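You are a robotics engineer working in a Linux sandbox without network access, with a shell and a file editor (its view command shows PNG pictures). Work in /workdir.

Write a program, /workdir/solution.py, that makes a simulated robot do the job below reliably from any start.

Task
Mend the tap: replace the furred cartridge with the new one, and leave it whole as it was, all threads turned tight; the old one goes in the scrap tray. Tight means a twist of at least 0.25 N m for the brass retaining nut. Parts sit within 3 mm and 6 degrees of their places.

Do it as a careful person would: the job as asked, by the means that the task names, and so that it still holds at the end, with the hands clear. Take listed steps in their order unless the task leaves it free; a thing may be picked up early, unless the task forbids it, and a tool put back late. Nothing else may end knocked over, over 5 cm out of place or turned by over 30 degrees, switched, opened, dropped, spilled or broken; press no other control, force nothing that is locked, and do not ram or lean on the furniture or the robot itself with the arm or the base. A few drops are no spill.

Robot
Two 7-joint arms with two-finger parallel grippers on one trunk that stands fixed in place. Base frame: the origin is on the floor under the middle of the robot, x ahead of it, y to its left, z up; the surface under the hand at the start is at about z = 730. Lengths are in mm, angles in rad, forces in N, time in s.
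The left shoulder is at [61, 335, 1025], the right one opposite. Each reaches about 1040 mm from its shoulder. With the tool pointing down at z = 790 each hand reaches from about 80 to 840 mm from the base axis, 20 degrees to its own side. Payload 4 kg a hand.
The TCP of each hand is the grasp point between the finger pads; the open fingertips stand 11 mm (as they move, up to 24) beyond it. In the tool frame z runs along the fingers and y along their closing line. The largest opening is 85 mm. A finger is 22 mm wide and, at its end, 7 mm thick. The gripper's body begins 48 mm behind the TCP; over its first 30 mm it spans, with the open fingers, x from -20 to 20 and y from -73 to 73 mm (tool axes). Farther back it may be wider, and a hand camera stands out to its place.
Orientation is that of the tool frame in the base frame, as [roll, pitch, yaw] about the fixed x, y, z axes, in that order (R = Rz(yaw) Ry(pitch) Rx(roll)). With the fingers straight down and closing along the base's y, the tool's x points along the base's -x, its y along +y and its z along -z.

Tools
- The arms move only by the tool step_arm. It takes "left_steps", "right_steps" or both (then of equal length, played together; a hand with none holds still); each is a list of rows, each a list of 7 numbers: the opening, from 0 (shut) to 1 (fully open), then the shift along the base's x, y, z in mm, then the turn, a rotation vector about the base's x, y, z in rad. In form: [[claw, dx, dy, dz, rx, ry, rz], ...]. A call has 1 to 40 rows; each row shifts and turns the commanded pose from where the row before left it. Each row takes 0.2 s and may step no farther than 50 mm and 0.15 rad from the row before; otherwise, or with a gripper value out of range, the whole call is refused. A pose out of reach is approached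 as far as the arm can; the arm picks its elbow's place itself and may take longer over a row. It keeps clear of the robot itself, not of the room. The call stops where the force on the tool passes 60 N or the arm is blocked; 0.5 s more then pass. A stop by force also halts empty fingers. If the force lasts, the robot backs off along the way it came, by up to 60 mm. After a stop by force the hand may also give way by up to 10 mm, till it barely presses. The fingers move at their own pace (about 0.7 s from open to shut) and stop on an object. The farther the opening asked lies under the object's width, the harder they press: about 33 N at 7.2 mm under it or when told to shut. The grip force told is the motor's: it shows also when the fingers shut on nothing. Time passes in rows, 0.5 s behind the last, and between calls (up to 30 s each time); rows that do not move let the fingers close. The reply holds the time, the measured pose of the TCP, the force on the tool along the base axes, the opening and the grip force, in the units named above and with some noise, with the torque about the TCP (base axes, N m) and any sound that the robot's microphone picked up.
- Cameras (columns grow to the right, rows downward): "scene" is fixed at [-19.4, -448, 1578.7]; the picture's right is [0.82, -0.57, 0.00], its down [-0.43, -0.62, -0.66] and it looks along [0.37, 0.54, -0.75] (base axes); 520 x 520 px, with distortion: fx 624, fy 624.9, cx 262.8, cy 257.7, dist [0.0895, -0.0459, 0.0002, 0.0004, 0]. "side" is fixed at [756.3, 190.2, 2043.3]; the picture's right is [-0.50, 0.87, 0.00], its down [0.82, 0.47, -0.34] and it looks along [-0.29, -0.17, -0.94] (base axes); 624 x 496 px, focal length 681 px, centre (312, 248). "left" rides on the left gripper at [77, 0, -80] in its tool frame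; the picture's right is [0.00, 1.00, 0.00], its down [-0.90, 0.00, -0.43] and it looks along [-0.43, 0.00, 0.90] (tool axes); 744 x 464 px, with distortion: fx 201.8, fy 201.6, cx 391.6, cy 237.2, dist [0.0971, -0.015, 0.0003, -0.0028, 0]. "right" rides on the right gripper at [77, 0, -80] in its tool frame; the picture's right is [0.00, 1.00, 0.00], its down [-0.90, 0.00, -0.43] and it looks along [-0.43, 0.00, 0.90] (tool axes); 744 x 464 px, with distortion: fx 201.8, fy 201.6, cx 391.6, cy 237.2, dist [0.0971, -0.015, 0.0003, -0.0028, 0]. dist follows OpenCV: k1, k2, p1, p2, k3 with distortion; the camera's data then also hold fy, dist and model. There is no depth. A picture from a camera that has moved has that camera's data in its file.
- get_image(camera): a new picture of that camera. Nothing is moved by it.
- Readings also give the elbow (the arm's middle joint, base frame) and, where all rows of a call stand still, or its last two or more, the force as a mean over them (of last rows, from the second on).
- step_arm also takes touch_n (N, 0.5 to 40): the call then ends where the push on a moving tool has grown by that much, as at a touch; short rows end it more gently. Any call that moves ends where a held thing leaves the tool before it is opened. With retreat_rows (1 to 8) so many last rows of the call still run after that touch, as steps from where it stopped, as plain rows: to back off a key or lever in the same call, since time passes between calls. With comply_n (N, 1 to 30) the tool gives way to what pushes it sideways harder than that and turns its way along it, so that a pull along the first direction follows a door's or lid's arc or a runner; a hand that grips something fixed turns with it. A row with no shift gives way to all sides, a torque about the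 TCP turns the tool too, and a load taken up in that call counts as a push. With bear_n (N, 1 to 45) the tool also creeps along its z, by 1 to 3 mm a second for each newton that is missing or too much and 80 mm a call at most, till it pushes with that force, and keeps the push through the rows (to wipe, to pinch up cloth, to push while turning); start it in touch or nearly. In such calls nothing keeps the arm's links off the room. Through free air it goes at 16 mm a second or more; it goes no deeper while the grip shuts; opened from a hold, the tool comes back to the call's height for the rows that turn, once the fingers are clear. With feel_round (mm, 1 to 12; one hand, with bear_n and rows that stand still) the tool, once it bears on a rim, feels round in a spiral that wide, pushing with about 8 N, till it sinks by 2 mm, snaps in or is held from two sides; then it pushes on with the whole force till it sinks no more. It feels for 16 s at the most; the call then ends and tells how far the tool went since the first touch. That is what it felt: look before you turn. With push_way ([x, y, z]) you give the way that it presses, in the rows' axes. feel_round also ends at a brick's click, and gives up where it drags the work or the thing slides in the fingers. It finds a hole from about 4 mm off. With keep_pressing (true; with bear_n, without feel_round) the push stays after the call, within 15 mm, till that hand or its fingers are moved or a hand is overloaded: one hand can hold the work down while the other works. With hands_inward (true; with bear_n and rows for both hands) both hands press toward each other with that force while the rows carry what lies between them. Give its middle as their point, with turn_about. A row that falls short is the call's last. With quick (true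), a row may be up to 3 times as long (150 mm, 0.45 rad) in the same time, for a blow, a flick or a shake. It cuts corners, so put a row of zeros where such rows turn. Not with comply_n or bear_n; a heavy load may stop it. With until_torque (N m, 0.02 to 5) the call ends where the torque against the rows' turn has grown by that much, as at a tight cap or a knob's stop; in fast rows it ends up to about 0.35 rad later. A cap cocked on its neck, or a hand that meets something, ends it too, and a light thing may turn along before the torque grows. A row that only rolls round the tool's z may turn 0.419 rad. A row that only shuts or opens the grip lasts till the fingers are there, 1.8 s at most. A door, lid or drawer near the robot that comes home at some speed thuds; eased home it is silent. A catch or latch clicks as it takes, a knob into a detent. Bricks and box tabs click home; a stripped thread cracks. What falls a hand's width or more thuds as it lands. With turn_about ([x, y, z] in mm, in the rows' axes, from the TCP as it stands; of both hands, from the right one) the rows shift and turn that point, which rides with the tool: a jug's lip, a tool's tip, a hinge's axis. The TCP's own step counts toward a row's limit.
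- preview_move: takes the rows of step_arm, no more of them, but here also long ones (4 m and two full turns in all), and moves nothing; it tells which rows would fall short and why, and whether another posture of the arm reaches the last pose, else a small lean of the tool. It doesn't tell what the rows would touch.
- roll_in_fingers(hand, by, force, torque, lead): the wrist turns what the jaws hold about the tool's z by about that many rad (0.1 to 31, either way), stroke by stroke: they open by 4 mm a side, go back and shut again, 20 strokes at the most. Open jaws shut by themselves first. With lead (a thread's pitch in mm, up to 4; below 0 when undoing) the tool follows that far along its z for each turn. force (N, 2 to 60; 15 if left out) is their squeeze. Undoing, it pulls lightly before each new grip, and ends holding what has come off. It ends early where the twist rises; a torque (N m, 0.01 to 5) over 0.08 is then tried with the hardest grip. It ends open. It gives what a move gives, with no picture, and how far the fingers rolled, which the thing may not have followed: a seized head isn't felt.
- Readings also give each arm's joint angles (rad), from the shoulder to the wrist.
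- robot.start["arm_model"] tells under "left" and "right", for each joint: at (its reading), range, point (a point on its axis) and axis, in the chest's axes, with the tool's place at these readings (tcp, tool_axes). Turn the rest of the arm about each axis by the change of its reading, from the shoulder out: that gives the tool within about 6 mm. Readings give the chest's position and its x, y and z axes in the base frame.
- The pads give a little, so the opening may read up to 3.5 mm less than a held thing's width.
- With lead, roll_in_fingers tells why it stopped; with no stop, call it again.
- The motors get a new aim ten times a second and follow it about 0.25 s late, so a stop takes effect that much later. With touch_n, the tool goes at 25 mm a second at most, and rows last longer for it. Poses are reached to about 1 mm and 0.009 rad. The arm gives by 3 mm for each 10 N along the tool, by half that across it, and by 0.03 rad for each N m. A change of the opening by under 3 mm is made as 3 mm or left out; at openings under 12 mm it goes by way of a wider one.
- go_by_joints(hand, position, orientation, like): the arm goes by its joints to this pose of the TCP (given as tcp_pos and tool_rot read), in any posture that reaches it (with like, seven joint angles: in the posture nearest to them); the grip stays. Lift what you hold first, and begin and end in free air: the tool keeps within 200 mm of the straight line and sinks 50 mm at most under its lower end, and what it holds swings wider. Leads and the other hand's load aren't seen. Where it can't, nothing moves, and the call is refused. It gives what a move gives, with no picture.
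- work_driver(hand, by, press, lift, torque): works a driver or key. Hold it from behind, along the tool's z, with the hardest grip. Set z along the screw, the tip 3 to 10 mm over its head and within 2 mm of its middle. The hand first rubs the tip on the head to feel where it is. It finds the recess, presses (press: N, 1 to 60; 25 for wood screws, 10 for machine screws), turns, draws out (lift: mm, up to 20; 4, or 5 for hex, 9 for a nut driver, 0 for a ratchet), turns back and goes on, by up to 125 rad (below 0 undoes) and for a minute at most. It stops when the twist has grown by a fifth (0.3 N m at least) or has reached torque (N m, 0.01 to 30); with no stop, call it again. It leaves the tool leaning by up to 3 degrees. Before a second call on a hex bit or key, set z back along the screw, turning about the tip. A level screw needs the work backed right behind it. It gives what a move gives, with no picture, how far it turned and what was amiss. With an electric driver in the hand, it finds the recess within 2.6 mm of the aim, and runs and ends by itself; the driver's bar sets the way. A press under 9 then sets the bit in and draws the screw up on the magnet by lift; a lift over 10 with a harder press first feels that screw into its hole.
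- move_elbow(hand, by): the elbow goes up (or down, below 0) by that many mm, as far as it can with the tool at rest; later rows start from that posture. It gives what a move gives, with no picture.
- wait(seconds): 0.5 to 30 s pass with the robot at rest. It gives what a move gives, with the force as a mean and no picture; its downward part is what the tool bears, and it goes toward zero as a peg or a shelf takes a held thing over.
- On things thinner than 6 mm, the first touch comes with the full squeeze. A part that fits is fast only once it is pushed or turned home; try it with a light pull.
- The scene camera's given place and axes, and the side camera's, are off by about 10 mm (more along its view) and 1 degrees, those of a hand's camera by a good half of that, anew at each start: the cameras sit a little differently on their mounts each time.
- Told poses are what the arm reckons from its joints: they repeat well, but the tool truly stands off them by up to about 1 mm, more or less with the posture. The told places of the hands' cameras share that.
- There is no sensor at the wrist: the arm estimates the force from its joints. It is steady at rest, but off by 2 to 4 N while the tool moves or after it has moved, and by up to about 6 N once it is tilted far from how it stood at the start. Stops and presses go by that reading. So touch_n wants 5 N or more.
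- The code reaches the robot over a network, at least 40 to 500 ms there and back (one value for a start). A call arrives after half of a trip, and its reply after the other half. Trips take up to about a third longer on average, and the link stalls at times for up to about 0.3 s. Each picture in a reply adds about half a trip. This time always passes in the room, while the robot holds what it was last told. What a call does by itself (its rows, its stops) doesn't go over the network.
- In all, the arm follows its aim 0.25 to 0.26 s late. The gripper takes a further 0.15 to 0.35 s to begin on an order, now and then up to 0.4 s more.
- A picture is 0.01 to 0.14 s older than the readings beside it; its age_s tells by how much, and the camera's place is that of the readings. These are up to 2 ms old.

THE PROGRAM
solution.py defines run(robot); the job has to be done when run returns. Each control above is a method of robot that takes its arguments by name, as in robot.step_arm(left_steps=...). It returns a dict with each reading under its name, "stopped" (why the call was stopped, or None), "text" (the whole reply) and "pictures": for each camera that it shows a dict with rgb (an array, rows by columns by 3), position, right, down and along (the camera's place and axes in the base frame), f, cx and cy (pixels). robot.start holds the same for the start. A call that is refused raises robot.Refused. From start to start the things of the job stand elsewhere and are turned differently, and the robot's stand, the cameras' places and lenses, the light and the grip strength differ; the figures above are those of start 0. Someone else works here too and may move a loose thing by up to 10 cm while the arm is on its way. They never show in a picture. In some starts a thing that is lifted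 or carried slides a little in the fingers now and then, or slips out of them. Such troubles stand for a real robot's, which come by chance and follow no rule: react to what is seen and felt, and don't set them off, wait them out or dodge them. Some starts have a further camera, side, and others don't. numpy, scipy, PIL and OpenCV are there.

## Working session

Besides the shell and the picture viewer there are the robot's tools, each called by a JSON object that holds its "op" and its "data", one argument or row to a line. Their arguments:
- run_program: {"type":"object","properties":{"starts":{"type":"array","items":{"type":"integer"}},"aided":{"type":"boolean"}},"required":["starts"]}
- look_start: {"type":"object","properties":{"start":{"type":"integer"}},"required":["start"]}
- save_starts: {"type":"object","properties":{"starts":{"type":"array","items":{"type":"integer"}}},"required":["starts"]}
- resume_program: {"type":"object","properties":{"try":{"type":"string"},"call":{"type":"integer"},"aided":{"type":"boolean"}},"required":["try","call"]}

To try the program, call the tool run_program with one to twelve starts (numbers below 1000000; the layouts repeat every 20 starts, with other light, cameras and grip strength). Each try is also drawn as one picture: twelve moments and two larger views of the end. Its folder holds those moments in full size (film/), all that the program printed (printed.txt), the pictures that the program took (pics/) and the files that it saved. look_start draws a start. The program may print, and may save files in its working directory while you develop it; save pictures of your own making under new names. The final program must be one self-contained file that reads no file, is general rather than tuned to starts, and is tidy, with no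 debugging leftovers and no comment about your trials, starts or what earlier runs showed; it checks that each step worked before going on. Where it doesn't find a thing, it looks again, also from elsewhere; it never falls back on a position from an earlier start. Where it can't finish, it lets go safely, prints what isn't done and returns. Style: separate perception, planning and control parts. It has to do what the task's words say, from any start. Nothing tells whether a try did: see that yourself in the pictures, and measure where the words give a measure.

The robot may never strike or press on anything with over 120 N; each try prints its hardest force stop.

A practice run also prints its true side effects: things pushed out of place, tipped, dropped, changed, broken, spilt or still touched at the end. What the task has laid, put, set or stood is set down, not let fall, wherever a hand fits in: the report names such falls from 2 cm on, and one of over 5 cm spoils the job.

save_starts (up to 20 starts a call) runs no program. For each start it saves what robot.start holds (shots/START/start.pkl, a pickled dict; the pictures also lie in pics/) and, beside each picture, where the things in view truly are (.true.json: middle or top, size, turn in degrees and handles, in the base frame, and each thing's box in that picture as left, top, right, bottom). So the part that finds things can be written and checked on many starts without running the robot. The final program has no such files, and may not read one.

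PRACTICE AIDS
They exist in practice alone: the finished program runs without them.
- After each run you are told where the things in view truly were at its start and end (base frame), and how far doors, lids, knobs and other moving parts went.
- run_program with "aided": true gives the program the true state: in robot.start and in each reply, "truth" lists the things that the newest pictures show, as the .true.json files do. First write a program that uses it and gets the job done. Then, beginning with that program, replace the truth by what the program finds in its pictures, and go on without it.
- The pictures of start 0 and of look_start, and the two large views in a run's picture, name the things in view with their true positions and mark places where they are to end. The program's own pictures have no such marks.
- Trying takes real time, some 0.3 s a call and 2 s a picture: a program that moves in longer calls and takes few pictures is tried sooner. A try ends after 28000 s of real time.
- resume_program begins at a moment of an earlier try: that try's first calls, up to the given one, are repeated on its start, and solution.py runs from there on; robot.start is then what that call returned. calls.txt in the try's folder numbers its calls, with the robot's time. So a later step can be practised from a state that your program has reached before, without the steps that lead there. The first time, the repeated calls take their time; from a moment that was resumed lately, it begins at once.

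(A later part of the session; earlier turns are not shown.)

```bash
cd /workdir; ls; ls runs; cat aided2.py
```

```text
__pycache__
aided1.py
aided2.py
lg.py
lib0.py
mont.py
pics
runs
shots
solution.py
start0
view
002_start0
003_start0
004_start0
005_start0
006_start0
007_start0
008_start0
009_start0
010_start0
011_start0
012_start0
013_start0
014_start7
015_start7
016_start11
016_start19
016_start2
016_start6
016_start8
import numpy as np, pickle
from scipy.spatial.transform import Rotation as Rot
DOWN = np.array([[-1.,0,0],[0,1,0],[0,0,-1]])
def Rz(a): return Rot.from_rotvec([0,0,a]).as_matrix()
def Ry(a): return Rot.from_rotvec([0,a,0]).as_matrix()
def Rx(a): return Rot.from_rotvec([a,0,0]).as_matrix()
LOG=[]; T={}
def note(r,tag):
    for t in r.get('truth') or []:
        if 'centre' in t: T[t['name']]=t
    LOG.append((tag,{k:v for k,v in r.items() if k not in('text',)}))
    if r.get('heard'): print('      heard',r['heard'],tag)
class Arm:
    def __init__(s, robot, hand):
        s.robot=robot; s.hand=hand; s.r=robot.start; s.claw=1.; s.cp=s.pos; s.yaw=0.; s.cR=s.R; s.tag=''
    @property
    def pos(s): return np.array(s.r[s.hand+'_tcp_pos'],float)
    @property
    def R(s): return Rot.from_euler('xyz',s.r[s.hand+'_tool_rot']).as_matrix()
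    @property
    def op(s): return s.r[s.hand+'_opening']
    def b(s,tag=''):
        r=s.r;h=s.hand
        print(tag,'t=%.0f'%r['time_s'],r[h+'_tcp_pos'],'F',r[h+'_ft_force'],'Tz',r[h+'_wrist_torque'][2],'op',r[h+'_opening'],r[h+'_grasp_force'],(r['stopped'] or '')[:100])
    def rows(s,rows,**kw):
        s.r=s.robot.step_arm(**{s.hand+'_steps':[[float(v) for v in r] for r in rows]},**kw); note(s.r,s.tag)
        if 'out of reach' in s.r['text']: print('   REACH',[l for l in s.r['text'].split('\n') if 'reach' in l])
        if s.r['stopped'] and 'asked' not in s.r['stopped']: s.b('   STOP')
    def by(s,d,w=(0,0,0),n=1,**kw): s.rows([[s.claw,*(np.array(d)/n),*(np.array(w)/n)]]*n,**kw)
    def go(s,*pts,R=None,step=45,**kw):
        rows=[]; p=s.pos; Rc=s.R
        for i,q in enumerate(pts):
            q=np.array(q,float); d=q-p
            w=np.zeros(3) if R is None else Rot.from_matrix(R@Rc.T).as_rotvec()
            n=max(1,int(np.ceil(max(np.linalg.norm(d)/step,np.linalg.norm(w)/0.14))))
            rows+=[[s.claw,*(d/n),*(w/n)]]*n; p=q
            if R is not None: Rc=R
        s.rows(rows,**kw)
    def fine(s,q,R=DOWN,first=14):
        q=np.array(q,float)
        s.go(q+[0,0,first],R=R,step=20); e=[s.pos[:2]-q[:2]]
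        s.go(q+[0,0,first/2],R=R); e.append(s.pos[:2]-q[:2])
        s.go(q,R=R); e.append(s.pos-q); print('   fine',*[np.round(v,1) for v in e])
    def spin(s,a,dz=0,**kw): s.by([0,0,dz],[0,0,a],int(np.ceil(abs(a)/0.4)),**kw)
    def grip(s,mm): s.claw=min(1,mm/85.); s.by([0,0,0])
    def pic(s,tag,cam=None):
        r=s.robot.get_image(camera=cam or s.hand); r=dict(r); r['reading']={k:v for k,v in s.r.items() if k!='pictures'}; note(r,'pic '+tag)
def c(name): return np.array(T[name]['centre'],float)
def show(name): t=T[name]; print('      ',name,t['centre'],t['yaw'],t['tilt'],' body',T['mixer tap body']['centre'],T['mixer tap body']['yaw'])
def axis():
    t=T['mixer tap body']; a=np.radians(t['yaw']+90); return np.array(t['centre'][:2])+16*np.array([np.cos(a),np.sin(a)])
# name: (seat foot, tcp above foot, width, open)
P={'chrome tap lever':(868,25.5,38,60),'chrome dome cover':(822,38,58,80),'red limiter ring':(851,25.5,31,52),'brass retaining nut':(826,27,50,70),'black pressure ring':(839,25,34,55),'furred cartridge':(802,65,22,50),'new cartridge':(802,65,22,50)}
def hub(name):
    p=c(name)[:2]
    if 'lever' in name: a=np.radians(T[name]['yaw']+90); p=p+31.3*np.array([np.cos(a),np.sin(a)])
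    return p
def spots(n):
    ax=axis(); out=[]
    obs=[(c('scrap tray')[:2],150),(c('spares board')[:2],130),(c('new cartridge')[:2],110),(ax,160),(ax-[70,0],130)]
    cand=[np.array([x,y]) for x in np.arange(ax[0]-230,ax[0]+60,10) for y in np.arange(-500,300,10)]
    cand=[p for p in cand if 330<np.hypot(p[0]-60,p[1]+335)<650 and p[0]>230]
    cand.sort(key=lambda p:np.linalg.norm(p-ax))
    for k in range(n):
        for p in cand:
            if all(np.linalg.norm(p-o)>r for o,r in obs): out.append(p); obs.append((p,85)); break
        if k==0: obs.append((p-[60,0],75))
    return out

def held(A,name):
    foot,h,w,op=P[name]
    if abs(A.op-w)>3: print('LOST',name,A.op); A.by([0,0,0],n=5); show(name); A.pic('lost '+name); A.pic('lost scene '+name,'scene'); show(name); return False
    return True
def setdown(A,p,z,op,name):
    A.go([*p,A.pos[2]],[*p,z+10],R=DOWN)
    if not held(A,name): return
    A.by([0,0,-16],n=5,touch_n=6); A.b('  down'); A.grip(op); A.go([*p,z+50]); A.pic('parked '+name); show(name)
def fetch(A,name):
  for attempt in range(3):
    foot,h,w,op=P[name]; A.tag='fetch '+name
    p=hub(name); A.claw=op/85
    A.go([*A.pos[:2],930],[*p,930],[*p,T[name]['foot_top_z'][0]+h+50],R=DOWN); A.pic('before '+name); show(name); p=hub(name); z=T[name]['foot_top_z'][0]+h
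    if T[name]['tilt']>5: raise RuntimeError('not upright')
    A.go([*p,z+50]); p=hub(name); A.fine([*p,z])
    A.grip(0); A.b('  got'); A.pic('gripped '+name); A.go([*p,888+h]); show(name)
    if not held(A,name): continue
    ax=axis()
    A.go([ax[0]+20,ax[1],888+h]); A.pic('over tap '+name); show(name)
    if held(A,name): return
def calviews(A):
    ax=axis(); sg=-1 if A.hand=='right' else 1
    A.go([*ax,1000],R=DOWN); A.pic('cal')
    A.go([*ax,925]); A.pic('cal')
    for k in range(2): A.spin(sg*np.pi/2); A.pic('cal')
    A.spin(-sg*np.pi)
def run(robot):
    try: job(robot)
    except Exception as e: print('FAILED',repr(e))
    pickle.dump(LOG,open('log.pkl','wb'))
def press(A,name,op,z):
    ax=axis(); A.go([*ax,z+8]); A.grip(op); A.by([0,0,-12],n=4,touch_n=6); A.b('  tip touch'); tot=0
    for k in range(10):
        d=9 if k==0 else 3; tot+=d
        A.by([0,0,-d],n=2); print('%.1f@%.1f'%(A.r['right_ft_force'][2],A.pos[2]),end=' ')
        if A.r.get('heard') or A.r['right_ft_force'][2]>45: break
    print(); A.by([0,0,tot+15],n=3); show(name)
def job(robot):
    note(robot.start,'start')
    L=Arm(robot,'left'); A=Arm(robot,'right')
    L.go([330,430,1080],R=DOWN); L.pic('rest')
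    ax=axis()
    A.go([ax[0]-60,ax[1]-150,1080],R=DOWN); A.pic('survey')
    calviews(A)
    order=list(P)[:6]; sp=spots(5); print(sp)
    for i,name in enumerate(order):
        foot,h,w,op=P[name]; A.tag='take '+name; print(name)
        A.claw=op/85; A.go([*A.pos[:2],930],[*axis(),930],R=DOWN); A.pic('ontap '+name); ax=axis()
        A.fine([*ax,foot+h])
        if 'nut' in name:
            j7=A.r['right_joint angles'][6]; A.spin(-2.6-j7)
            for k in range(4):
                A.grip(0); A.spin(5.1,1.22); A.b('  undo'); show(name)
                if k<3: A.grip(op); A.spin(-5.1)
            h=A.pos[2]-830.5
        else: A.grip(0); A.b('  grip')
        if i<2:
            for k in range(10):
                A.by([0,0,2.5]); print('%.1f'%A.r['right_ft_force'][2],end=' ')
                if A.r.get('heard'): break
            print()
        A.go([*A.pos[:2],888+h],step=15); A.b('  up'); A.pic('lifted off '+name); show(name)
        if not held(A,name): continue
        setdown(A,sp[i] if i<5 else c('scrap tray')[:2],(730 if i<5 else 734)+h,op,name)
    name='new cartridge'
    A.go([*A.pos[:2],930],[330,-430,1080])
    fetch(L,name)
    L.fine([*axis(),906]); L.by([0,0,-45],n=15,touch_n=8); L.b('  in'); L.grip(55); L.by([0,0,63],n=3); L.pic('seated '+name); show(name); L.go([330,430,1080])
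    for name in order[4::-1]:
        foot,h,w,op=P[name]; print(name)
        fetch(A,name); A.tag='put '+name; ax=axis()
        A.fine([*ax,(882 if 'lever' in name else 864)+h],first=10)
        d=foot+h-A.pos[2]-5
        A.by([0,0,d],n=int(np.ceil(-d/3)),touch_n=7); A.b('  touch'); show(name)
        if 'nut' in name:
            for k in range(5):
                A.grip(0); A.by([0,0,-1])
                A.spin(-5.0,-1.2,until_torque=0.45)
                A.b('  turn'); show(name)
                if A.r['stopped']: break
                A.grip(op); A.spin(5.0,1)
            for q in range(4): A.spin(-0.03); print('   tz',A.r['right_wrist_torque'][2],T[name]['yaw'])
        A.grip(op)
        if 'dome' in name: press(A,name,28,868.5+24)
        if 'lever' in name: press(A,name,10,895.5+24)
        A.go([*ax,930])
        if 'nut' in name: A.spin(2.2-A.r['right_joint angles'][6])
        A.go(A.pos,R=DOWN); A.pic('seated '+name); show(name)
    A.go([330,-430,1080])
```

```bash
cd /workdir; cat lg.py; ls runs/016_start2; for s in 2 6 8 11 19; do echo "=== $s"; wc runs/016_start$s/printed.txt; done; cat runs/016_start2/printed.txt | cut -c1-220 | head -150
```

```text
import pickle,numpy as np,cv2
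def pics(run):
    L=pickle.load(open(f'/workdir/runs/{run}/log.pkl','rb'))
    out=[]
    for tag,r in L:
        if tag.startswith('pic '):
            cam=list(r['pictures'])[0]
            out.append(dict(tag=tag[4:],cam=cam,pic=r['pictures'][cam],reading=r.get('reading'),truth={t['name']:t for t in r.get('truth') or [] if 'centre' in t},r=r))
    return out
def sheet(ims,nc,path='/workdir/view/a.png',tags=None,sc=1):
    ims=[cv2.resize(np.ascontiguousarray(i),None,fx=sc,fy=sc,interpolation=cv2.INTER_CUBIC) for i in ims]
    if tags:
        for i,t in zip(ims,tags): cv2.putText(i,t,(3,13),0,0.45,(255,255,0),1)
    while len(ims)%nc: ims.append(ims[0]*0)
    cv2.imwrite(path,np.vstack([np.hstack(ims[i:i+nc]) for i in range(0,len(ims),nc)])[:,:,::-1])
calls.txt
film
film.png
log.pkl
pics
printed.txt
solution.py
=== 2
  73 1030 5924 runs/016_start2/printed.txt
=== 6
  133  1786 10646 runs/016_start6/printed.txt
=== 8
  133  1712 10160 runs/016_start8/printed.txt
=== 11
  133  1787 10697 runs/016_start11/printed.txt
=== 19
  132  1744 10386 runs/016_start19/printed.txt
[array([ 521., -230.]), array([401.,  50.]), array([ 391., -180.]), array([331., -80.]), array([321.,  10.])]
chrome tap lever
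   fine [-0.3 -0.5] [-0.1 -0.2] [-0.2  0.7  0.1]
  grip t=29 [530.9, -69.4, 894.0] F [1.3, 0.7, 0.5] Tz 0.03 op 38.0 40.1 
-4.3 -13.0       heard pop take chrome tap lever
-1.2 
  up t=34 [531.0, -70.7, 912.1] F [0.6, -0.2, -2.2] Tz -0.06 op 38.0 39.3 
       chrome tap lever [500.0, -70.0, 899.0] -90.0 0  body [515.0, -70.0, 783.0] -90.0
  down t=39 [521.4, -229.8, 755.7] F [-0.2, -1.3, 2.0] Tz 0.02 op 38.0 39.9 stopped in row 5 (right hand): the force on the tool changed by as much as was asked; the commanded 
       chrome tap lever [490.0, -230.0, 743.0] -91.0 0  body [515.0, -70.0, 783.0] -90.0
chrome dome cover
   fine [0.7 0. ] [0.1 0.3] [ 0.1 -0.5 -0.7]
  grip t=52 [530.8, -69.6, 859.5] F [-0.3, -0.2, -0.7] Tz -0.08 op 58.0 39.1 
-5.5 -14.2       heard pop take chrome dome cover
0.5 
  up t=57 [530.4, -69.8, 926.4] F [0.0, -1.5, -1.4] Tz -0.27 op 58.0 39.5 
       chrome dome cover [531.0, -70.0, 910.0] -90.0 1  body [515.0, -70.0, 783.0] -90.0
   REACH ['right hand out of reach, approached as far as the arm can: row 2 (row 2: joint 1 at its end (1 is at the shoulder); short by 44.0 mm and 0.0 rad)']
  down t=61 [498.3, -40.0, 909.9] F [0.1, -0.3, 0.9] Tz -0.12 op 58.0 40.1 
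      heard thud, thud, thud take chrome dome cover
   REACH ['right hand out of reach, approached as far as the arm can: row 1 (row 1: joint 1 at its end (1 is at the shoulder); short by 36.0 mm and 0.0 rad)']
       chrome dome cover [212.0, 174.0, 29.0] -17.0 90  body [515.0, -70.0, 783.0] -90.0
red limiter ring
   REACH ['right hand out of reach, approached as far as the arm can: row 1 (row 1: joint 1 at its end (1 is at the shoulder); short by 11.0 mm and 0.017 rad)']
   fine [-0.6  0.1] [0.6 0.5] [-0.3 -0.7 -0.7]
  grip t=73 [530.7, -70.2, 876.7] F [0.8, 1.5, 2.2] Tz 0.0 op 31.7 39.9 
  up t=74 [530.5, -71.8, 913.3] F [-0.1, -2.5, -1.3] Tz -0.13 op 31.7 40.0 
       red limiter ring [531.0, -71.0, 892.0] -92.0 0  body [515.0, -70.0, 783.0] -90.0
  down t=80 [390.9, -179.7, 755.7] F [0.4, -1.9, 2.1] Tz -0.04 op 31.7 39.5 stopped in row 5 (right hand): the force on the tool changed by as much as was asked; the commanded 
       red limiter ring [391.0, -180.0, 734.0] -91.0 0  body [515.0, -70.0, 783.0] -90.0
brass retaining nut
   fine [0.2 0.1] [-0.1 -0.1] [0.5 0.1 0.4]
  undo t=102 [530.8, -69.7, 854.6] F [1.4, -0.8, 0.2] Tz -0.02 op 49.7 39.3 
       brass retaining nut [531.0, -70.0, 840.0] -157.0 0  body [515.0, -70.0, 783.0] -90.0
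  undo t=118 [531.1, -69.9, 856.0] F [0.8, -1.0, -0.3] Tz -0.25 op 49.1 38.8 
       brass retaining nut [531.0, -70.0, 841.0] 137.0 0  body [515.0, -70.0, 783.0] -90.0
  undo t=133 [530.6, -69.9, 857.7] F [-3.6, -0.5, -0.7] Tz -0.21 op 49.1 39.2 
       brass retaining nut [531.0, -70.0, 842.0] 69.0 0  body [515.0, -70.0, 783.0] -90.0
  undo t=149 [531.3, -70.2, 858.8] F [0.7, 1.3, 0.4] Tz -0.09 op 49.1 39.0 
       brass retaining nut [531.0, -70.0, 843.0] 2.0 0  body [515.0, -70.0, 783.0] -90.0
  up t=150 [531.2, -70.4, 916.4] F [-0.4, -0.9, -2.7] Tz 0.02 op 49.1 39.6 
       brass retaining nut [531.0, -70.0, 901.0] 2.0 0  body [515.0, -70.0, 783.0] -90.0
  down t=156 [331.1, -79.8, 758.0] F [0.3, -0.1, -0.1] Tz -0.06 op 49.1 39.7 stopped in row 5 (right hand): the force on the tool changed by as much as was asked; the commanded 
       brass retaining nut [332.0, -80.0, 742.0] -36.0 0  body [515.0, -70.0, 783.0] -90.0
black pressure ring
   fine [-0.6 -0.5] [0.4 0.8] [-0.1 -0.9  0.1]
  grip t=168 [531.0, -70.8, 864.4] F [0.8, -1.4, 1.0] Tz 0.03 op 34.7 39.5 
  up t=170 [531.1, -70.4, 913.6] F [-1.0, -2.2, -1.7] Tz -0.09 op 34.7 39.7 
       black pressure ring [531.0, -71.0, 892.0] -90.0 0  body [515.0, -70.0, 783.0] -90.0
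   REACH ['right hand out of reach, approached as far as the arm can: row 3 (row 3: joint 1 at its end (1 is at the shoulder); short by 31.0 mm and 0.0 rad)']
  down t=173 [433.2, -33.8, 897.1] F [0.7, 0.5, 0.7] Tz -0.06 op 34.7 39.8 
      heard thud take black pressure ring
   REACH ['right hand out of reach, approached as far as the arm can: row 1 (row 1: joint 1 at its end (1 is at the shoulder); short by 36.0 mm and 0.0 rad)']
       black pressure ring [433.0, -35.0, 734.0] 87.0 180  body [515.0, -70.0, 783.0] -90.0
furred cartridge
   fine [-0.4  0.5] [0.5 0.4] [-0.9 -0.6 -0.2]
  grip t=185 [530.2, -70.6, 866.9] F [1.2, -1.6, 0.0] Tz -0.04 op 22.0 39.5 
  up t=188 [531.2, -71.1, 952.7] F [1.0, -0.3, -1.2] Tz -0.02 op 22.0 39.4 
       furred cartridge [532.0, -71.0, 927.0] -90.0 0  body [515.0, -70.0, 783.0] -90.0
  down t=194 [505.3, -385.1, 798.9] F [1.5, -1.7, 0.6] Tz -0.07 op 22.0 40.3 stopped in row 5 (right hand): the force on the tool changed by as much as was asked; the commanded 
       furred cartridge [506.0, -385.0, 773.0] -89.0 0  body [515.0, -70.0, 783.0] -90.0
       new cartridge [368.0, 188.0, 769.0] 92.0 0  body [515.0, -70.0, 783.0] -90.0
   fine [-0.3 -0.3] [0.2 0.4] [ 0.2 -0.4  0.3]
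  got t=211 [368.3, 187.5, 795.6] F [0.6, -0.1, 2.7] Tz 0.02 op 22.0 39.5 
       new cartridge [368.0, 189.0, 928.0] 92.0 0  body [515.0, -70.0, 783.0] -90.0
       new cartridge [551.0, -70.0, 927.0] 92.0 0  body [515.0, -70.0, 783.0] -90.0
   fine [0.6 0. ] [-0.1  0. ] [ 0.4 -0.7  0.9]
  in t=224 [531.1, -70.3, 867.2] F [1.4, 1.1, 2.4] Tz 0.12 op 22.0 40.1 stopped in row 15 (left hand): the force on the tool changed by as much as was asked; the commanded 
       new cartridge [531.0, -70.0, 841.0] 92.0 0  body [515.0, -70.0, 783.0] -90.0
black pressure ring
   REACH ['right hand out of reach, approached as far as the arm can: row 17 (row 17: joint 1 at its end (1 is at the shoulder); short by 40.0 mm and 0.0 rad)']
       black pressure ring [433.0, -35.0, 734.0] 87.0 180  body [515.0, -70.0, 783.0] -90.0
FAILED RuntimeError('not upright')
```

```bash
cd /workdir; for s in 6 8 11 19; do echo "=== $s"; grep -v "^       \|fine" runs/016_start$s/printed.txt | cut -c1-130 | grep -v "^  undo\|   tz" | head -70; done
```

```text
=== 6
[array([ 421., -180.]), array([421., 140.]), array([331., 110.]), array([251.,  50.]), array([231., -40.])]
chrome tap lever
  grip t=22 [431.6, -20.1, 893.3] F [-2.6, -1.5, 2.8] Tz 0.07 op 38.0 35.9 
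-5.1 -11.6 -18.0       heard pop take chrome tap lever
2.3 
  up t=26 [431.8, -19.8, 913.4] F [-1.6, 0.3, 0.4] Tz 0.03 op 38.0 36.3 
  down t=30 [421.1, -179.0, 755.2] F [-0.4, 1.0, 3.8] Tz 0.07 op 38.0 35.3 stopped in row 5 (right hand): the force on the tool ch
chrome dome cover
  grip t=40 [431.0, -20.2, 859.5] F [-2.0, 0.8, 4.2] Tz 0.14 op 58.0 35.7 
-3.2 -10.3       heard pop take chrome dome cover
3.6 
  up t=46 [431.1, -19.7, 927.7] F [-0.5, 0.8, 0.6] Tz 0.03 op 58.0 35.2 
  down t=50 [421.0, 140.2, 767.3] F [-2.2, -1.0, 6.3] Tz 0.07 op 58.0 34.9 stopped in row 5 (right hand): the force on the tool ch
red limiter ring
  grip t=59 [430.7, -20.6, 876.5] F [-0.6, 0.0, 3.4] Tz 0.13 op 31.6 36.0 
  up t=60 [430.7, -20.3, 913.9] F [0.1, 0.7, -1.7] Tz -0.11 op 31.6 36.1 
  down t=65 [331.8, 110.3, 755.7] F [-1.6, 1.1, 3.7] Tz 0.09 op 31.6 35.7 stopped in row 5 (right hand): the force on the tool cha
brass retaining nut
  up t=125 [430.0, -20.1, 916.1] F [-0.3, 1.3, 0.3] Tz -0.05 op 49.1 35.5 
  down t=130 [252.1, 49.8, 764.2] F [0.2, 1.5, 3.2] Tz -0.02 op 49.1 36.1 stopped in row 3 (right hand): the force on the tool cha
black pressure ring
  grip t=142 [430.8, -20.0, 864.2] F [-1.1, 2.0, 4.0] Tz 0.02 op 34.8 35.3 
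  up t=144 [431.4, -20.1, 913.3] F [-0.4, 1.6, 1.3] Tz -0.07 op 34.8 35.8 
  down t=148 [230.5, -39.8, 755.0] F [-1.2, -0.5, 4.3] Tz 0.16 op 34.8 36.3 stopped in row 5 (right hand): the force on the tool c
furred cartridge
  grip t=159 [430.9, -19.6, 867.1] F [1.1, -0.3, 2.0] Tz 0.13 op 22.0 35.6 
  up t=161 [431.0, -19.9, 952.6] F [-0.6, 0.9, -0.9] Tz -0.12 op 22.0 35.8 
  down t=166 [302.4, -336.3, 798.9] F [-0.4, 0.8, 4.1] Tz 0.13 op 22.0 36.0 stopped in row 5 (right hand): the force on the tool c
  got t=178 [418.9, 389.3, 795.4] F [0.6, -0.7, -0.6] Tz 0.15 op 22.0 35.9 
  in t=190 [430.5, -19.9, 867.5] F [-0.1, -0.1, -0.8] Tz 0.18 op 22.0 36.1 stopped in row 15 (left hand): the force on the tool ch
black pressure ring
  got t=206 [231.0, -40.1, 755.5] F [-0.2, -0.5, 1.5] Tz 0.19 op 34.8 35.4 
  touch t=216 [431.0, -20.1, 864.3] F [-1.2, 0.2, 4.7] Tz 0.08 op 34.8 35.2 stopped in row 10 (right hand): the force on the tool 
brass retaining nut
  got t=228 [251.5, 50.0, 756.6] F [-0.7, -0.7, 2.2] Tz 0.12 op 49.1 35.3 
  touch t=239 [430.6, -20.4, 856.8] F [-0.2, 1.0, 3.7] Tz 0.18 op 49.1 35.7 stopped in row 15 (right hand): the force on the tool 
  turn t=246 [430.8, -20.5, 855.8] F [-1.7, 1.7, 6.2] Tz 0.01 op 48.8 35.9 
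  turn t=259 [431.0, -20.4, 855.0] F [-1.4, -0.2, 6.3] Tz 0.06 op 49.7 35.2 
  turn t=272 [430.9, -20.7, 853.5] F [-2.3, 0.6, 3.2] Tz 0.01 op 50.1 35.8 
  turn t=285 [431.5, -20.7, 852.4] F [3.1, 0.4, 2.3] Tz -0.45 op 48.8 34.0 stopped in row 12 (right hand): the torque grew by the 
red limiter ring
  got t=304 [332.3, 110.2, 756.4] F [-1.4, 1.1, 1.4] Tz -0.03 op 31.6 35.3 
  touch t=315 [431.1, -19.9, 877.3] F [-0.6, 0.3, 2.2] Tz 0.11 op 31.6 35.4 stopped in row 7 (right hand): the force on the tool c
chrome dome cover
  got t=326 [420.8, 140.3, 767.9] F [0.8, 1.6, 1.5] Tz -0.01 op 58.0 35.4 
  touch t=338 [431.3, -20.5, 861.4] F [0.3, -1.4, 3.1] Tz 0.12 op 58.0 36.3 stopped in row 16 (right hand): the force on the tool 
  tip touch t=344 [431.2, -20.0, 891.4] F [0.0, -0.1, 2.7] Tz 0.09 op 28.3 0.0 stopped in row 4 (right hand): the force on the too
19.0@890.6       heard snap put chrome dome cover
22.4@889.8 
   STOP t=348 [430.9, -20.1, 906.1] F [-0.9, 1.2, 0.2] Tz -0.07 op 24.1 0.2 stopped in row 3 (right hand): the held thing left the
chrome tap lever
  got t=357 [420.6, -180.4, 755.3] F [-1.1, -0.2, 2.6] Tz 0.01 op 38.0 35.8 
  touch t=366 [430.9, -20.0, 894.5] F [0.2, 1.3, 3.0] Tz 0.07 op 38.0 35.7 stopped in row 7 (right hand): the force on the tool ch
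  tip touch t=372 [431.1, -20.3, 916.7] F [0.0, 1.5, 5.0] Tz 0.17 op 10.0 0.0 stopped in row 4 (right hand): the force on the tool
21.4@916.5       heard snap put chrome tap lever
24.4@915.3 
=== 8
[array([561., -80.]), array([431., -50.]), array([401., 200.]), array([351.,  10.]), array([331., 100.])]
chrome tap lever
  grip t=23 [531.0, 80.3, 893.6] F [1.3, 0.5, 0.4] Tz 0.06 op 38.0 41.9 
-3.8 -11.4 -15.6 -20.0       heard pop take chrome tap lever
-3.3 
  up t=28 [531.3, 80.4, 912.4] F [0.3, 0.2, -0.6] Tz 0.11 op 38.0 42.5 
  down t=32 [560.6, -80.8, 755.9] F [0.9, 0.6, 1.1] Tz 0.08 op 38.0 42.3 stopped in row 5 (right hand): the force on the tool chan
chrome dome cover
  grip t=42 [531.4, 79.9, 860.7] F [0.6, -0.7, 3.5] Tz 0.27 op 58.1 42.9 
-2.8 -8.7       heard pop take chrome dome cover
0.2 
  up t=48 [531.2, 80.2, 927.5] F [0.5, -0.8, -0.4] Tz 0.04 op 58.1 42.7 
  down t=52 [430.5, -49.8, 768.7] F [0.3, -0.7, 0.6] Tz 0.03 op 58.1 42.2 stopped in row 5 (right hand): the force on the tool cha
red limiter ring
  grip t=62 [531.2, 80.2, 876.8] F [0.9, 0.2, 1.0] Tz 0.08 op 31.5 42.2 
  up t=63 [530.9, 79.7, 913.8] F [1.0, -0.2, 0.3] Tz -0.05 op 31.5 42.6 
  down t=67 [401.8, 200.4, 756.0] F [1.6, -0.3, 0.6] Tz 0.17 op 31.5 42.3 stopped in row 5 (right hand): the force on the tool cha
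brass retaining nut
  up t=131 [530.7, 79.4, 916.4] F [0.7, -0.2, -1.6] Tz -0.04 op 49.0 42.3 
  down t=135 [351.6, 10.2, 757.2] F [1.0, -0.3, -0.9] Tz 0.13 op 49.0 42.5 stopped in row 5 (right hand): the force on the tool ch
black pressure ring
  grip t=146 [530.9, 79.7, 864.2] F [0.4, 0.0, 0.9] Tz 0.12 op 35.0 42.4 
  up t=147 [530.8, 79.2, 912.3] F [-0.8, -0.8, -1.1] Tz 0.14 op 35.0 42.9 
  down t=152 [331.1, 100.9, 755.2] F [0.8, -0.3, 0.8] Tz 0.1 op 35.0 42.9 stopped in row 5 (right hand): the force on the tool cha
furred cartridge
  grip t=161 [530.8, 80.1, 866.8] F [1.6, -0.2, -0.2] Tz 0.19 op 22.0 43.1 
  up t=163 [530.3, 80.8, 953.6] F [1.0, 0.1, -0.9] Tz -0.12 op 22.0 42.4 
  down t=168 [465.9, -201.7, 798.8] F [0.2, -1.0, 1.2] Tz 0.23 op 22.0 43.1 stopped in row 5 (right hand): the force on the tool c
  got t=183 [576.1, 319.4, 795.3] F [-0.1, -1.0, -0.8] Tz 0.17 op 22.0 42.8 
  in t=194 [531.6, 80.1, 867.4] F [-1.2, -0.2, 0.0] Tz 0.01 op 22.0 43.0 stopped in row 15 (left hand): the force on the tool chan
black pressure ring
  got t=210 [331.0, 101.3, 755.0] F [0.0, 0.2, 0.5] Tz 0.09 op 35.0 42.7 
  touch t=220 [531.7, 80.6, 863.8] F [-0.5, -1.9, 6.4] Tz 0.17 op 35.0 42.4 
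brass retaining nut
  got t=233 [352.7, 9.8, 756.5] F [1.1, -0.3, 0.1] Tz 0.02 op 49.0 42.6 
  touch t=243 [530.8, 80.0, 856.6] F [1.0, -1.2, 0.3] Tz 0.33 op 49.0 42.8 stopped in row 14 (right hand): the force on the tool c
  turn t=249 [530.9, 80.8, 855.5] F [-0.4, 1.5, 2.4] Tz 0.22 op 49.0 42.2 
  turn t=266 [531.1, 81.1, 854.0] F [-0.7, 3.2, 3.2] Tz 0.24 op 49.8 42.5 
  turn t=280 [531.0, 80.5, 853.8] F [-0.5, -2.0, 2.5] Tz 0.17 op 50.2 42.2 
  turn t=294 [530.9, 80.2, 852.1] F [3.6, -0.7, -0.9] Tz -0.02 op 49.0 41.4 stopped in row 12 (right hand): the torque grew by the
red limiter ring
  got t=313 [400.5, 201.6, 755.3] F [0.6, -0.6, 0.6] Tz 0.23 op 31.5 42.6 
  touch t=323 [530.6, 80.3, 876.2] F [-0.4, -2.2, 6.1] Tz 0.14 op 31.5 43.1 
chrome dome cover
  got t=336 [430.4, -50.4, 768.4] F [1.2, 0.2, 0.9] Tz -0.07 op 58.1 42.3 
  touch t=347 [531.4, 79.8, 861.4] F [0.8, -0.1, 0.7] Tz 0.14 op 58.1 42.5 stopped in row 16 (right hand): the force on the tool c
  tip touch t=352 [531.2, 79.8, 890.3] F [-0.6, -0.2, 3.6] Tz 0.24 op 28.9 0.9 
      heard snap put chrome dome cover
15.4@889.2 
   STOP t=355 [531.3, 79.3, 903.2] F [0.6, -0.5, -0.3] Tz 0.19 op 28.9 0.3 stopped in row 3 (right hand): the held thing left the 
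chrome tap lever
  got t=366 [560.0, -80.9, 755.7] F [-0.2, -1.0, -0.4] Tz 0.18 op 38.0 43.0 
  touch t=375 [531.0, 80.5, 904.0] F [0.4, -0.4, -0.8] Tz 0.17 op 38.0 42.7 stopped in row 4 (right hand): the force on the tool c
  tip touch t=380 [531.4, 79.7, 916.2] F [0.5, 1.2, 0.8] Tz 0.3 op 9.9 0.2 
14.8@916.0 17.4@915.9 21.6@915.8       heard snap put chrome tap lever
23.6@914.5 
=== 11
[array([ 471., -180.]), array([401., 120.]), array([ 321., -120.]), array([321.,  80.]), array([281., -30.])]
chrome tap lever
  grip t=22 [480.8, -19.8, 893.1] F [0.0, -2.2, 0.4] Tz 0.1 op 38.0 37.6 
-4.8 -12.8       heard pop take chrome tap lever
-0.4 
  up t=26 [480.7, -20.3, 913.1] F [0.6, -0.5, -2.6] Tz -0.07 op 38.0 37.9 
  down t=30 [471.3, -180.0, 755.1] F [0.6, -1.6, 1.5] Tz 0.05 op 38.0 37.5 stopped in row 5 (right hand): the force on the tool ch
chrome dome cover
  grip t=40 [480.8, -19.9, 860.2] F [-1.2, -2.0, 1.2] Tz -0.05 op 58.0 37.7 
-3.5 -11.5       heard pop take chrome dome cover
-0.5 
  up t=45 [480.5, -19.3, 924.3] F [0.8, 0.0, -1.8] Tz 0.04 op 58.0 37.6 
  down t=50 [401.7, 119.0, 768.5] F [1.1, -0.8, 0.6] Tz 0.02 op 58.0 37.7 stopped in row 5 (right hand): the force on the tool cha
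red limiter ring
  grip t=60 [480.7, -19.6, 876.8] F [-0.2, -0.1, -0.6] Tz 0.02 op 31.7 37.6 
  up t=61 [480.6, -20.1, 913.4] F [-0.4, -0.7, -1.8] Tz -0.02 op 31.7 37.9 
  down t=65 [321.0, -119.3, 754.8] F [-0.8, -0.9, 1.4] Tz 0.06 op 31.7 37.5 stopped in row 5 (right hand): the force on the tool c
brass retaining nut
  up t=124 [480.7, -18.8, 915.8] F [1.1, -0.3, -1.8] Tz 0.07 op 49.1 37.7 
  down t=128 [321.7, 80.0, 756.2] F [-0.5, -2.4, 0.3] Tz 0.01 op 49.1 38.0 stopped in row 5 (right hand): the force on the tool ch
black pressure ring
  grip t=139 [480.8, -20.0, 864.8] F [-0.6, -0.4, 1.0] Tz 0.0 op 34.8 38.0 
  up t=141 [480.8, -19.6, 912.0] F [0.4, -0.8, -1.4] Tz -0.14 op 34.8 38.1 
  down t=146 [282.2, -30.3, 755.9] F [-1.3, -1.0, 1.3] Tz 0.03 op 34.8 37.7 stopped in row 5 (right hand): the force on the tool c
furred cartridge
  grip t=155 [480.8, -20.5, 867.0] F [0.5, -1.7, 1.2] Tz -0.03 op 22.1 37.8 
  up t=157 [481.5, -20.4, 953.3] F [-1.0, -1.0, -2.1] Tz -0.09 op 22.1 37.9 
  down t=162 [337.1, -271.0, 799.1] F [0.0, -0.2, 0.7] Tz 0.01 op 22.1 37.7 stopped in row 5 (right hand): the force on the tool c
  got t=174 [308.8, 319.9, 795.5] F [-0.8, -0.3, 0.1] Tz -0.05 op 22.1 37.4 
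  in t=186 [481.0, -19.8, 867.7] F [0.0, -0.5, 1.1] Tz -0.04 op 22.1 37.9 stopped in row 15 (left hand): the force on the tool cha
black pressure ring
  got t=201 [282.0, -29.8, 755.8] F [-0.3, -0.7, 0.1] Tz 0.05 op 34.8 37.9 
  touch t=210 [481.5, -20.1, 864.5] F [0.5, -0.2, 0.6] Tz -0.18 op 34.8 38.0 stopped in row 11 (right hand): the force on the tool
brass retaining nut
  got t=221 [321.3, 79.9, 757.2] F [-0.1, -0.4, 0.3] Tz -0.02 op 49.1 37.5 
  touch t=232 [481.8, -19.9, 857.5] F [0.7, -0.1, 1.7] Tz -0.02 op 49.1 37.9 stopped in row 14 (right hand): the force on the tool
  turn t=238 [481.2, -19.0, 856.3] F [-0.7, -3.1, 2.1] Tz 0.05 op 49.1 37.8 
  turn t=252 [481.1, -19.3, 855.3] F [0.9, -1.9, 2.6] Tz 0.08 op 49.7 36.5 
  turn t=265 [481.1, -19.5, 854.2] F [-0.2, -2.8, 1.3] Tz -0.03 op 49.9 37.5 
  turn t=278 [481.5, -20.8, 852.8] F [0.9, -1.4, 1.1] Tz -0.41 op 48.9 36.0 stopped in row 12 (right hand): the torque grew by the
red limiter ring
  got t=298 [321.4, -118.9, 755.7] F [1.3, -0.4, 1.3] Tz -0.03 op 31.7 37.6 
  touch t=306 [480.9, -19.8, 876.9] F [0.5, -1.0, 0.7] Tz -0.11 op 31.7 37.7 stopped in row 6 (right hand): the force on the tool 
chrome dome cover
  got t=318 [402.5, 119.1, 767.8] F [0.3, -1.8, 0.8] Tz -0.04 op 58.0 37.9 
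  touch t=328 [481.5, -19.3, 860.9] F [-0.3, -1.0, 0.8] Tz -0.04 op 58.0 37.6 stopped in row 16 (right hand): the force on the too
  tip touch t=333 [480.2, -20.0, 891.2] F [0.2, -1.0, 2.1] Tz -0.1 op 28.1 0.1 stopped in row 4 (right hand): the force on the too
16.8@890.4       heard snap put chrome dome cover
19.4@889.6 
   STOP t=337 [481.1, -20.3, 905.6] F [-0.7, 0.2, -0.7] Tz -0.05 op 28.1 0.4 stopped in row 3 (right hand): the held thing left th
chrome tap lever
  got t=346 [470.6, -180.3, 755.5] F [0.2, -0.2, -0.2] Tz -0.04 op 38.0 37.2 
  touch t=354 [480.5, -19.9, 894.5] F [-0.2, -0.5, 1.3] Tz -0.08 op 38.0 37.6 stopped in row 6 (right hand): the force on the tool
  tip touch t=359 [480.5, -20.3, 916.6] F [1.0, -0.5, 1.0] Tz -0.1 op 9.6 0.0 stopped in row 4 (right hand): the force on the tool
16.3@916.1       heard snap put chrome tap lever
19.5@915.3 
=== 19
[array([ 471., -180.]), array([471., 140.]), array([381., 110.]), array([ 341., -130.]), array([301.,  50.])]
chrome tap lever
  grip t=22 [480.8, -19.7, 893.9] F [-0.6, 1.2, -0.1] Tz 0.08 op 38.1 35.5 
-5.1 -13.1       heard pop take chrome tap lever
0.5 
  up t=25 [481.4, -19.7, 910.9] F [-0.1, 1.1, -3.0] Tz -0.09 op 38.1 35.8 
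  down t=29 [470.1, -180.0, 756.0] F [-0.4, 0.3, 0.6] Tz 0.08 op 38.1 35.5 stopped in row 5 (right hand): the force on the tool ch
chrome dome cover
  grip t=38 [481.2, -19.6, 859.8] F [0.5, 1.6, -0.1] Tz 0.01 op 58.1 35.3 
-5.0 -13.0       heard pop take chrome dome cover
0.7 
  up t=43 [479.6, -20.2, 926.2] F [0.8, 0.8, -0.9] Tz -0.11 op 58.1 35.5 
  down t=48 [472.6, 140.3, 767.7] F [-0.9, 0.7, 1.5] Tz -0.02 op 58.1 35.5 stopped in row 5 (right hand): the force on the tool ch
red limiter ring
  grip t=58 [481.4, -20.1, 875.7] F [-0.3, 0.3, 1.1] Tz 0.02 op 31.5 35.8 
  up t=59 [481.4, -19.7, 914.1] F [-0.8, 1.0, -1.6] Tz -0.1 op 31.5 35.8 
  down t=63 [381.4, 110.3, 755.1] F [-0.5, 0.4, 1.0] Tz 0.14 op 31.5 35.9 stopped in row 5 (right hand): the force on the tool cha
brass retaining nut
  up t=125 [481.2, -19.9, 917.2] F [-1.1, -0.4, 0.2] Tz -0.07 op 49.3 35.5 
  down t=129 [341.0, -130.3, 758.4] F [-0.4, 0.5, 1.6] Tz 0.02 op 49.3 35.0 stopped in row 5 (right hand): the force on the tool c
black pressure ring
  grip t=138 [481.4, -19.6, 864.5] F [-1.0, 2.2, 1.6] Tz 0.08 op 34.6 36.2 
  up t=140 [481.4, -20.2, 913.4] F [-0.1, -0.4, 0.6] Tz 0.06 op 34.6 35.5 
  down t=144 [300.7, 50.2, 755.4] F [-0.8, 0.7, 0.6] Tz 0.04 op 34.6 35.6 stopped in row 5 (right hand): the force on the tool cha
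furred cartridge
  grip t=154 [480.3, -19.6, 866.9] F [0.4, 0.5, 0.3] Tz 0.11 op 22.0 36.3 
  up t=157 [480.0, -19.2, 952.2] F [-0.6, 0.7, 0.3] Tz -0.09 op 22.0 35.7 
  down t=162 [464.5, -339.9, 798.7] F [-0.6, 1.3, 1.3] Tz -0.08 op 22.0 35.7 stopped in row 5 (right hand): the force on the tool 
  got t=178 [455.5, 315.1, 803.7] F [0.8, 0.2, -0.6] Tz 0.1 op 22.0 35.8 
  in t=188 [481.7, -19.6, 867.6] F [2.0, -0.6, -0.6] Tz 0.14 op 21.7 36.0 stopped in row 15 (left hand): the force on the tool cha
black pressure ring
  got t=204 [300.3, 50.8, 754.7] F [-1.2, 0.7, 0.1] Tz 0.01 op 34.6 36.0 
  touch t=214 [480.9, -19.5, 863.9] F [0.4, -0.8, 0.7] Tz 0.05 op 34.6 35.7 stopped in row 10 (right hand): the force on the tool 
brass retaining nut
  got t=225 [342.1, -130.9, 756.8] F [0.0, 0.9, 0.2] Tz -0.09 op 48.6 35.7 
  touch t=234 [481.2, -20.2, 857.0] F [0.8, 0.1, 1.4] Tz 0.1 op 48.6 36.0 stopped in row 14 (right hand): the force on the tool ch
  turn t=240 [481.3, -20.5, 855.8] F [-2.3, 1.8, 4.0] Tz -0.15 op 48.6 35.8 
  turn t=254 [481.5, -19.9, 854.9] F [-1.6, 2.5, 3.7] Tz -0.05 op 49.7 35.0 
  turn t=267 [481.4, -19.9, 853.8] F [-1.8, 0.1, 2.3] Tz -0.06 op 50.0 35.4 
  turn t=280 [481.9, -21.0, 852.9] F [-0.5, 1.2, 2.2] Tz -0.8 op 49.3 34.5 stopped in row 12 (right hand): the torque grew by the 
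red limiter ring
  got t=298 [381.0, 109.8, 755.3] F [-0.8, -0.2, 0.7] Tz -0.02 op 31.5 36.0 
  touch t=308 [480.7, -20.1, 876.2] F [-1.5, -1.1, 1.4] Tz 0.02 op 31.5 35.0 stopped in row 7 (right hand): the force on the tool 
chrome dome cover
  got t=319 [472.5, 139.6, 768.5] F [-0.5, 0.0, 0.3] Tz 0.02 op 58.1 35.3 
  touch t=329 [481.4, -20.2, 861.8] F [-0.1, -0.4, 1.4] Tz -0.09 op 58.1 35.6 stopped in row 16 (right hand): the force on the too
  tip touch t=335 [481.2, -19.4, 891.0] F [-1.2, -0.3, 1.9] Tz 0.0 op 28.3 0.0 stopped in row 4 (right hand): the force on the too
16.4@890.3       heard snap put chrome dome cover
21.8@890.9 
chrome tap lever
  got t=348 [470.3, -179.7, 755.2] F [-0.8, 1.4, 1.3] Tz 0.04 op 38.1 35.8 
  touch t=358 [481.4, -20.0, 894.6] F [-0.6, 0.7, 0.1] Tz -0.09 op 38.1 35.1 stopped in row 7 (right hand): the force on the tool 
  tip touch t=363 [480.4, -19.3, 916.7] F [-0.4, 0.0, 3.4] Tz 0.13 op 9.4 0.1 
      heard snap put chrome tap lever
15.9@915.5 
```

```bash
cd /workdir; cat > chk.py <<'E'
import pickle,sys,numpy as np
for run in sys.argv[1:]:
    L=pickle.load(open(f'runs/{run}/log.pkl','rb'))
    last={}
    print('=====',run)
    for tag,r in L:
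        for t in r.get('truth') or []:
            if 'centre' not in t: continue
            n=t['name']; c=np.array(t['centre'])
            if n in last and np.linalg.norm(c-last[n][0])>3 and n not in tag and n not in last[n][1]:
                print(n,last[n][0],'->',c,'|',last[n][1],'|',tag,r.get('time_s'))
            last[n]=(c,tag)
E
python3 chk.py 016_start6 016_start8 016_start11 016_start19 016_start2 014_start7; cat shots/0/pics/000_scene.true.json | head -c 3000
```

```text
===== 016_start6
===== 016_start8
===== 016_start11
===== 016_start19
===== 016_start2
new cartridge [367. 184. 769.] -> [368. 188. 769.] | take chrome dome cover | take chrome dome cover 62.8
===== 014_start7
{"time_s": 0.0, "things": [{"name": "new cartridge", "centre": [309.0, 232.0, 747.0], "size": [35.0, 35.0, 79.0], "yaw": 56.0, "tilt": 90, "foot_top_z": [727.0, 768.0], "box": [173, 239, 217, 259]}, {"name": "chrome dome cover", "centre": [431.0, -20.0, 845.0], "size": [58.0, 58.0, 45.0], "yaw": -90.0, "tilt": 0, "foot_top_z": [822.0, 867.0], "box": [322, 253, 361, 293]}, {"name": "chrome tap lever", "centre": [400.0, -20.0, 881.0], "size": [38.0, 101.0, 26.0], "yaw": -90.0, "tilt": 0, "foot_top_z": [868.0, 894.0], "box": [297, 242, 356, 280]}, {"name": "scrap tray", "top": [407.0, -274.0, 734.0], "size": [120.0, 100.0], "yaw": -119.0}, {"name": "scrap tray", "centre": [407.0, -274.0, 744.0], "size": [130.0, 110.0, 28.0], "yaw": -119.0, "tilt": 0, "foot_top_z": [730.0, 758.0]}, {"name": "mixer tap body", "centre": [415.0, -20.0, 783.0], "size": [150.0, 182.0, 105.0], "yaw": -90.0, "tilt": 0, "foot_top_z": [730.0, 835.0], "box": [274, 272, 402, 366]}, {"name": "spares board", "centre": [427.0, 207.0, 734.0], "size": [100.0, 100.0, 8.0], "yaw": -126.0, "tilt": 0, "foot_top_z": [730.0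, 738.0], "box": [228, 213, 284, 255]}, {"name": "mixer tap leaflet", "centre": [694.0, 91.0, 863.0], "size": [420.0, 193.0, 265.0], "yaw": -95.0, "tilt": 0, "foot_top_z": [730.0, 995.0], "box": [303, 22, 478, 306]}]}
```

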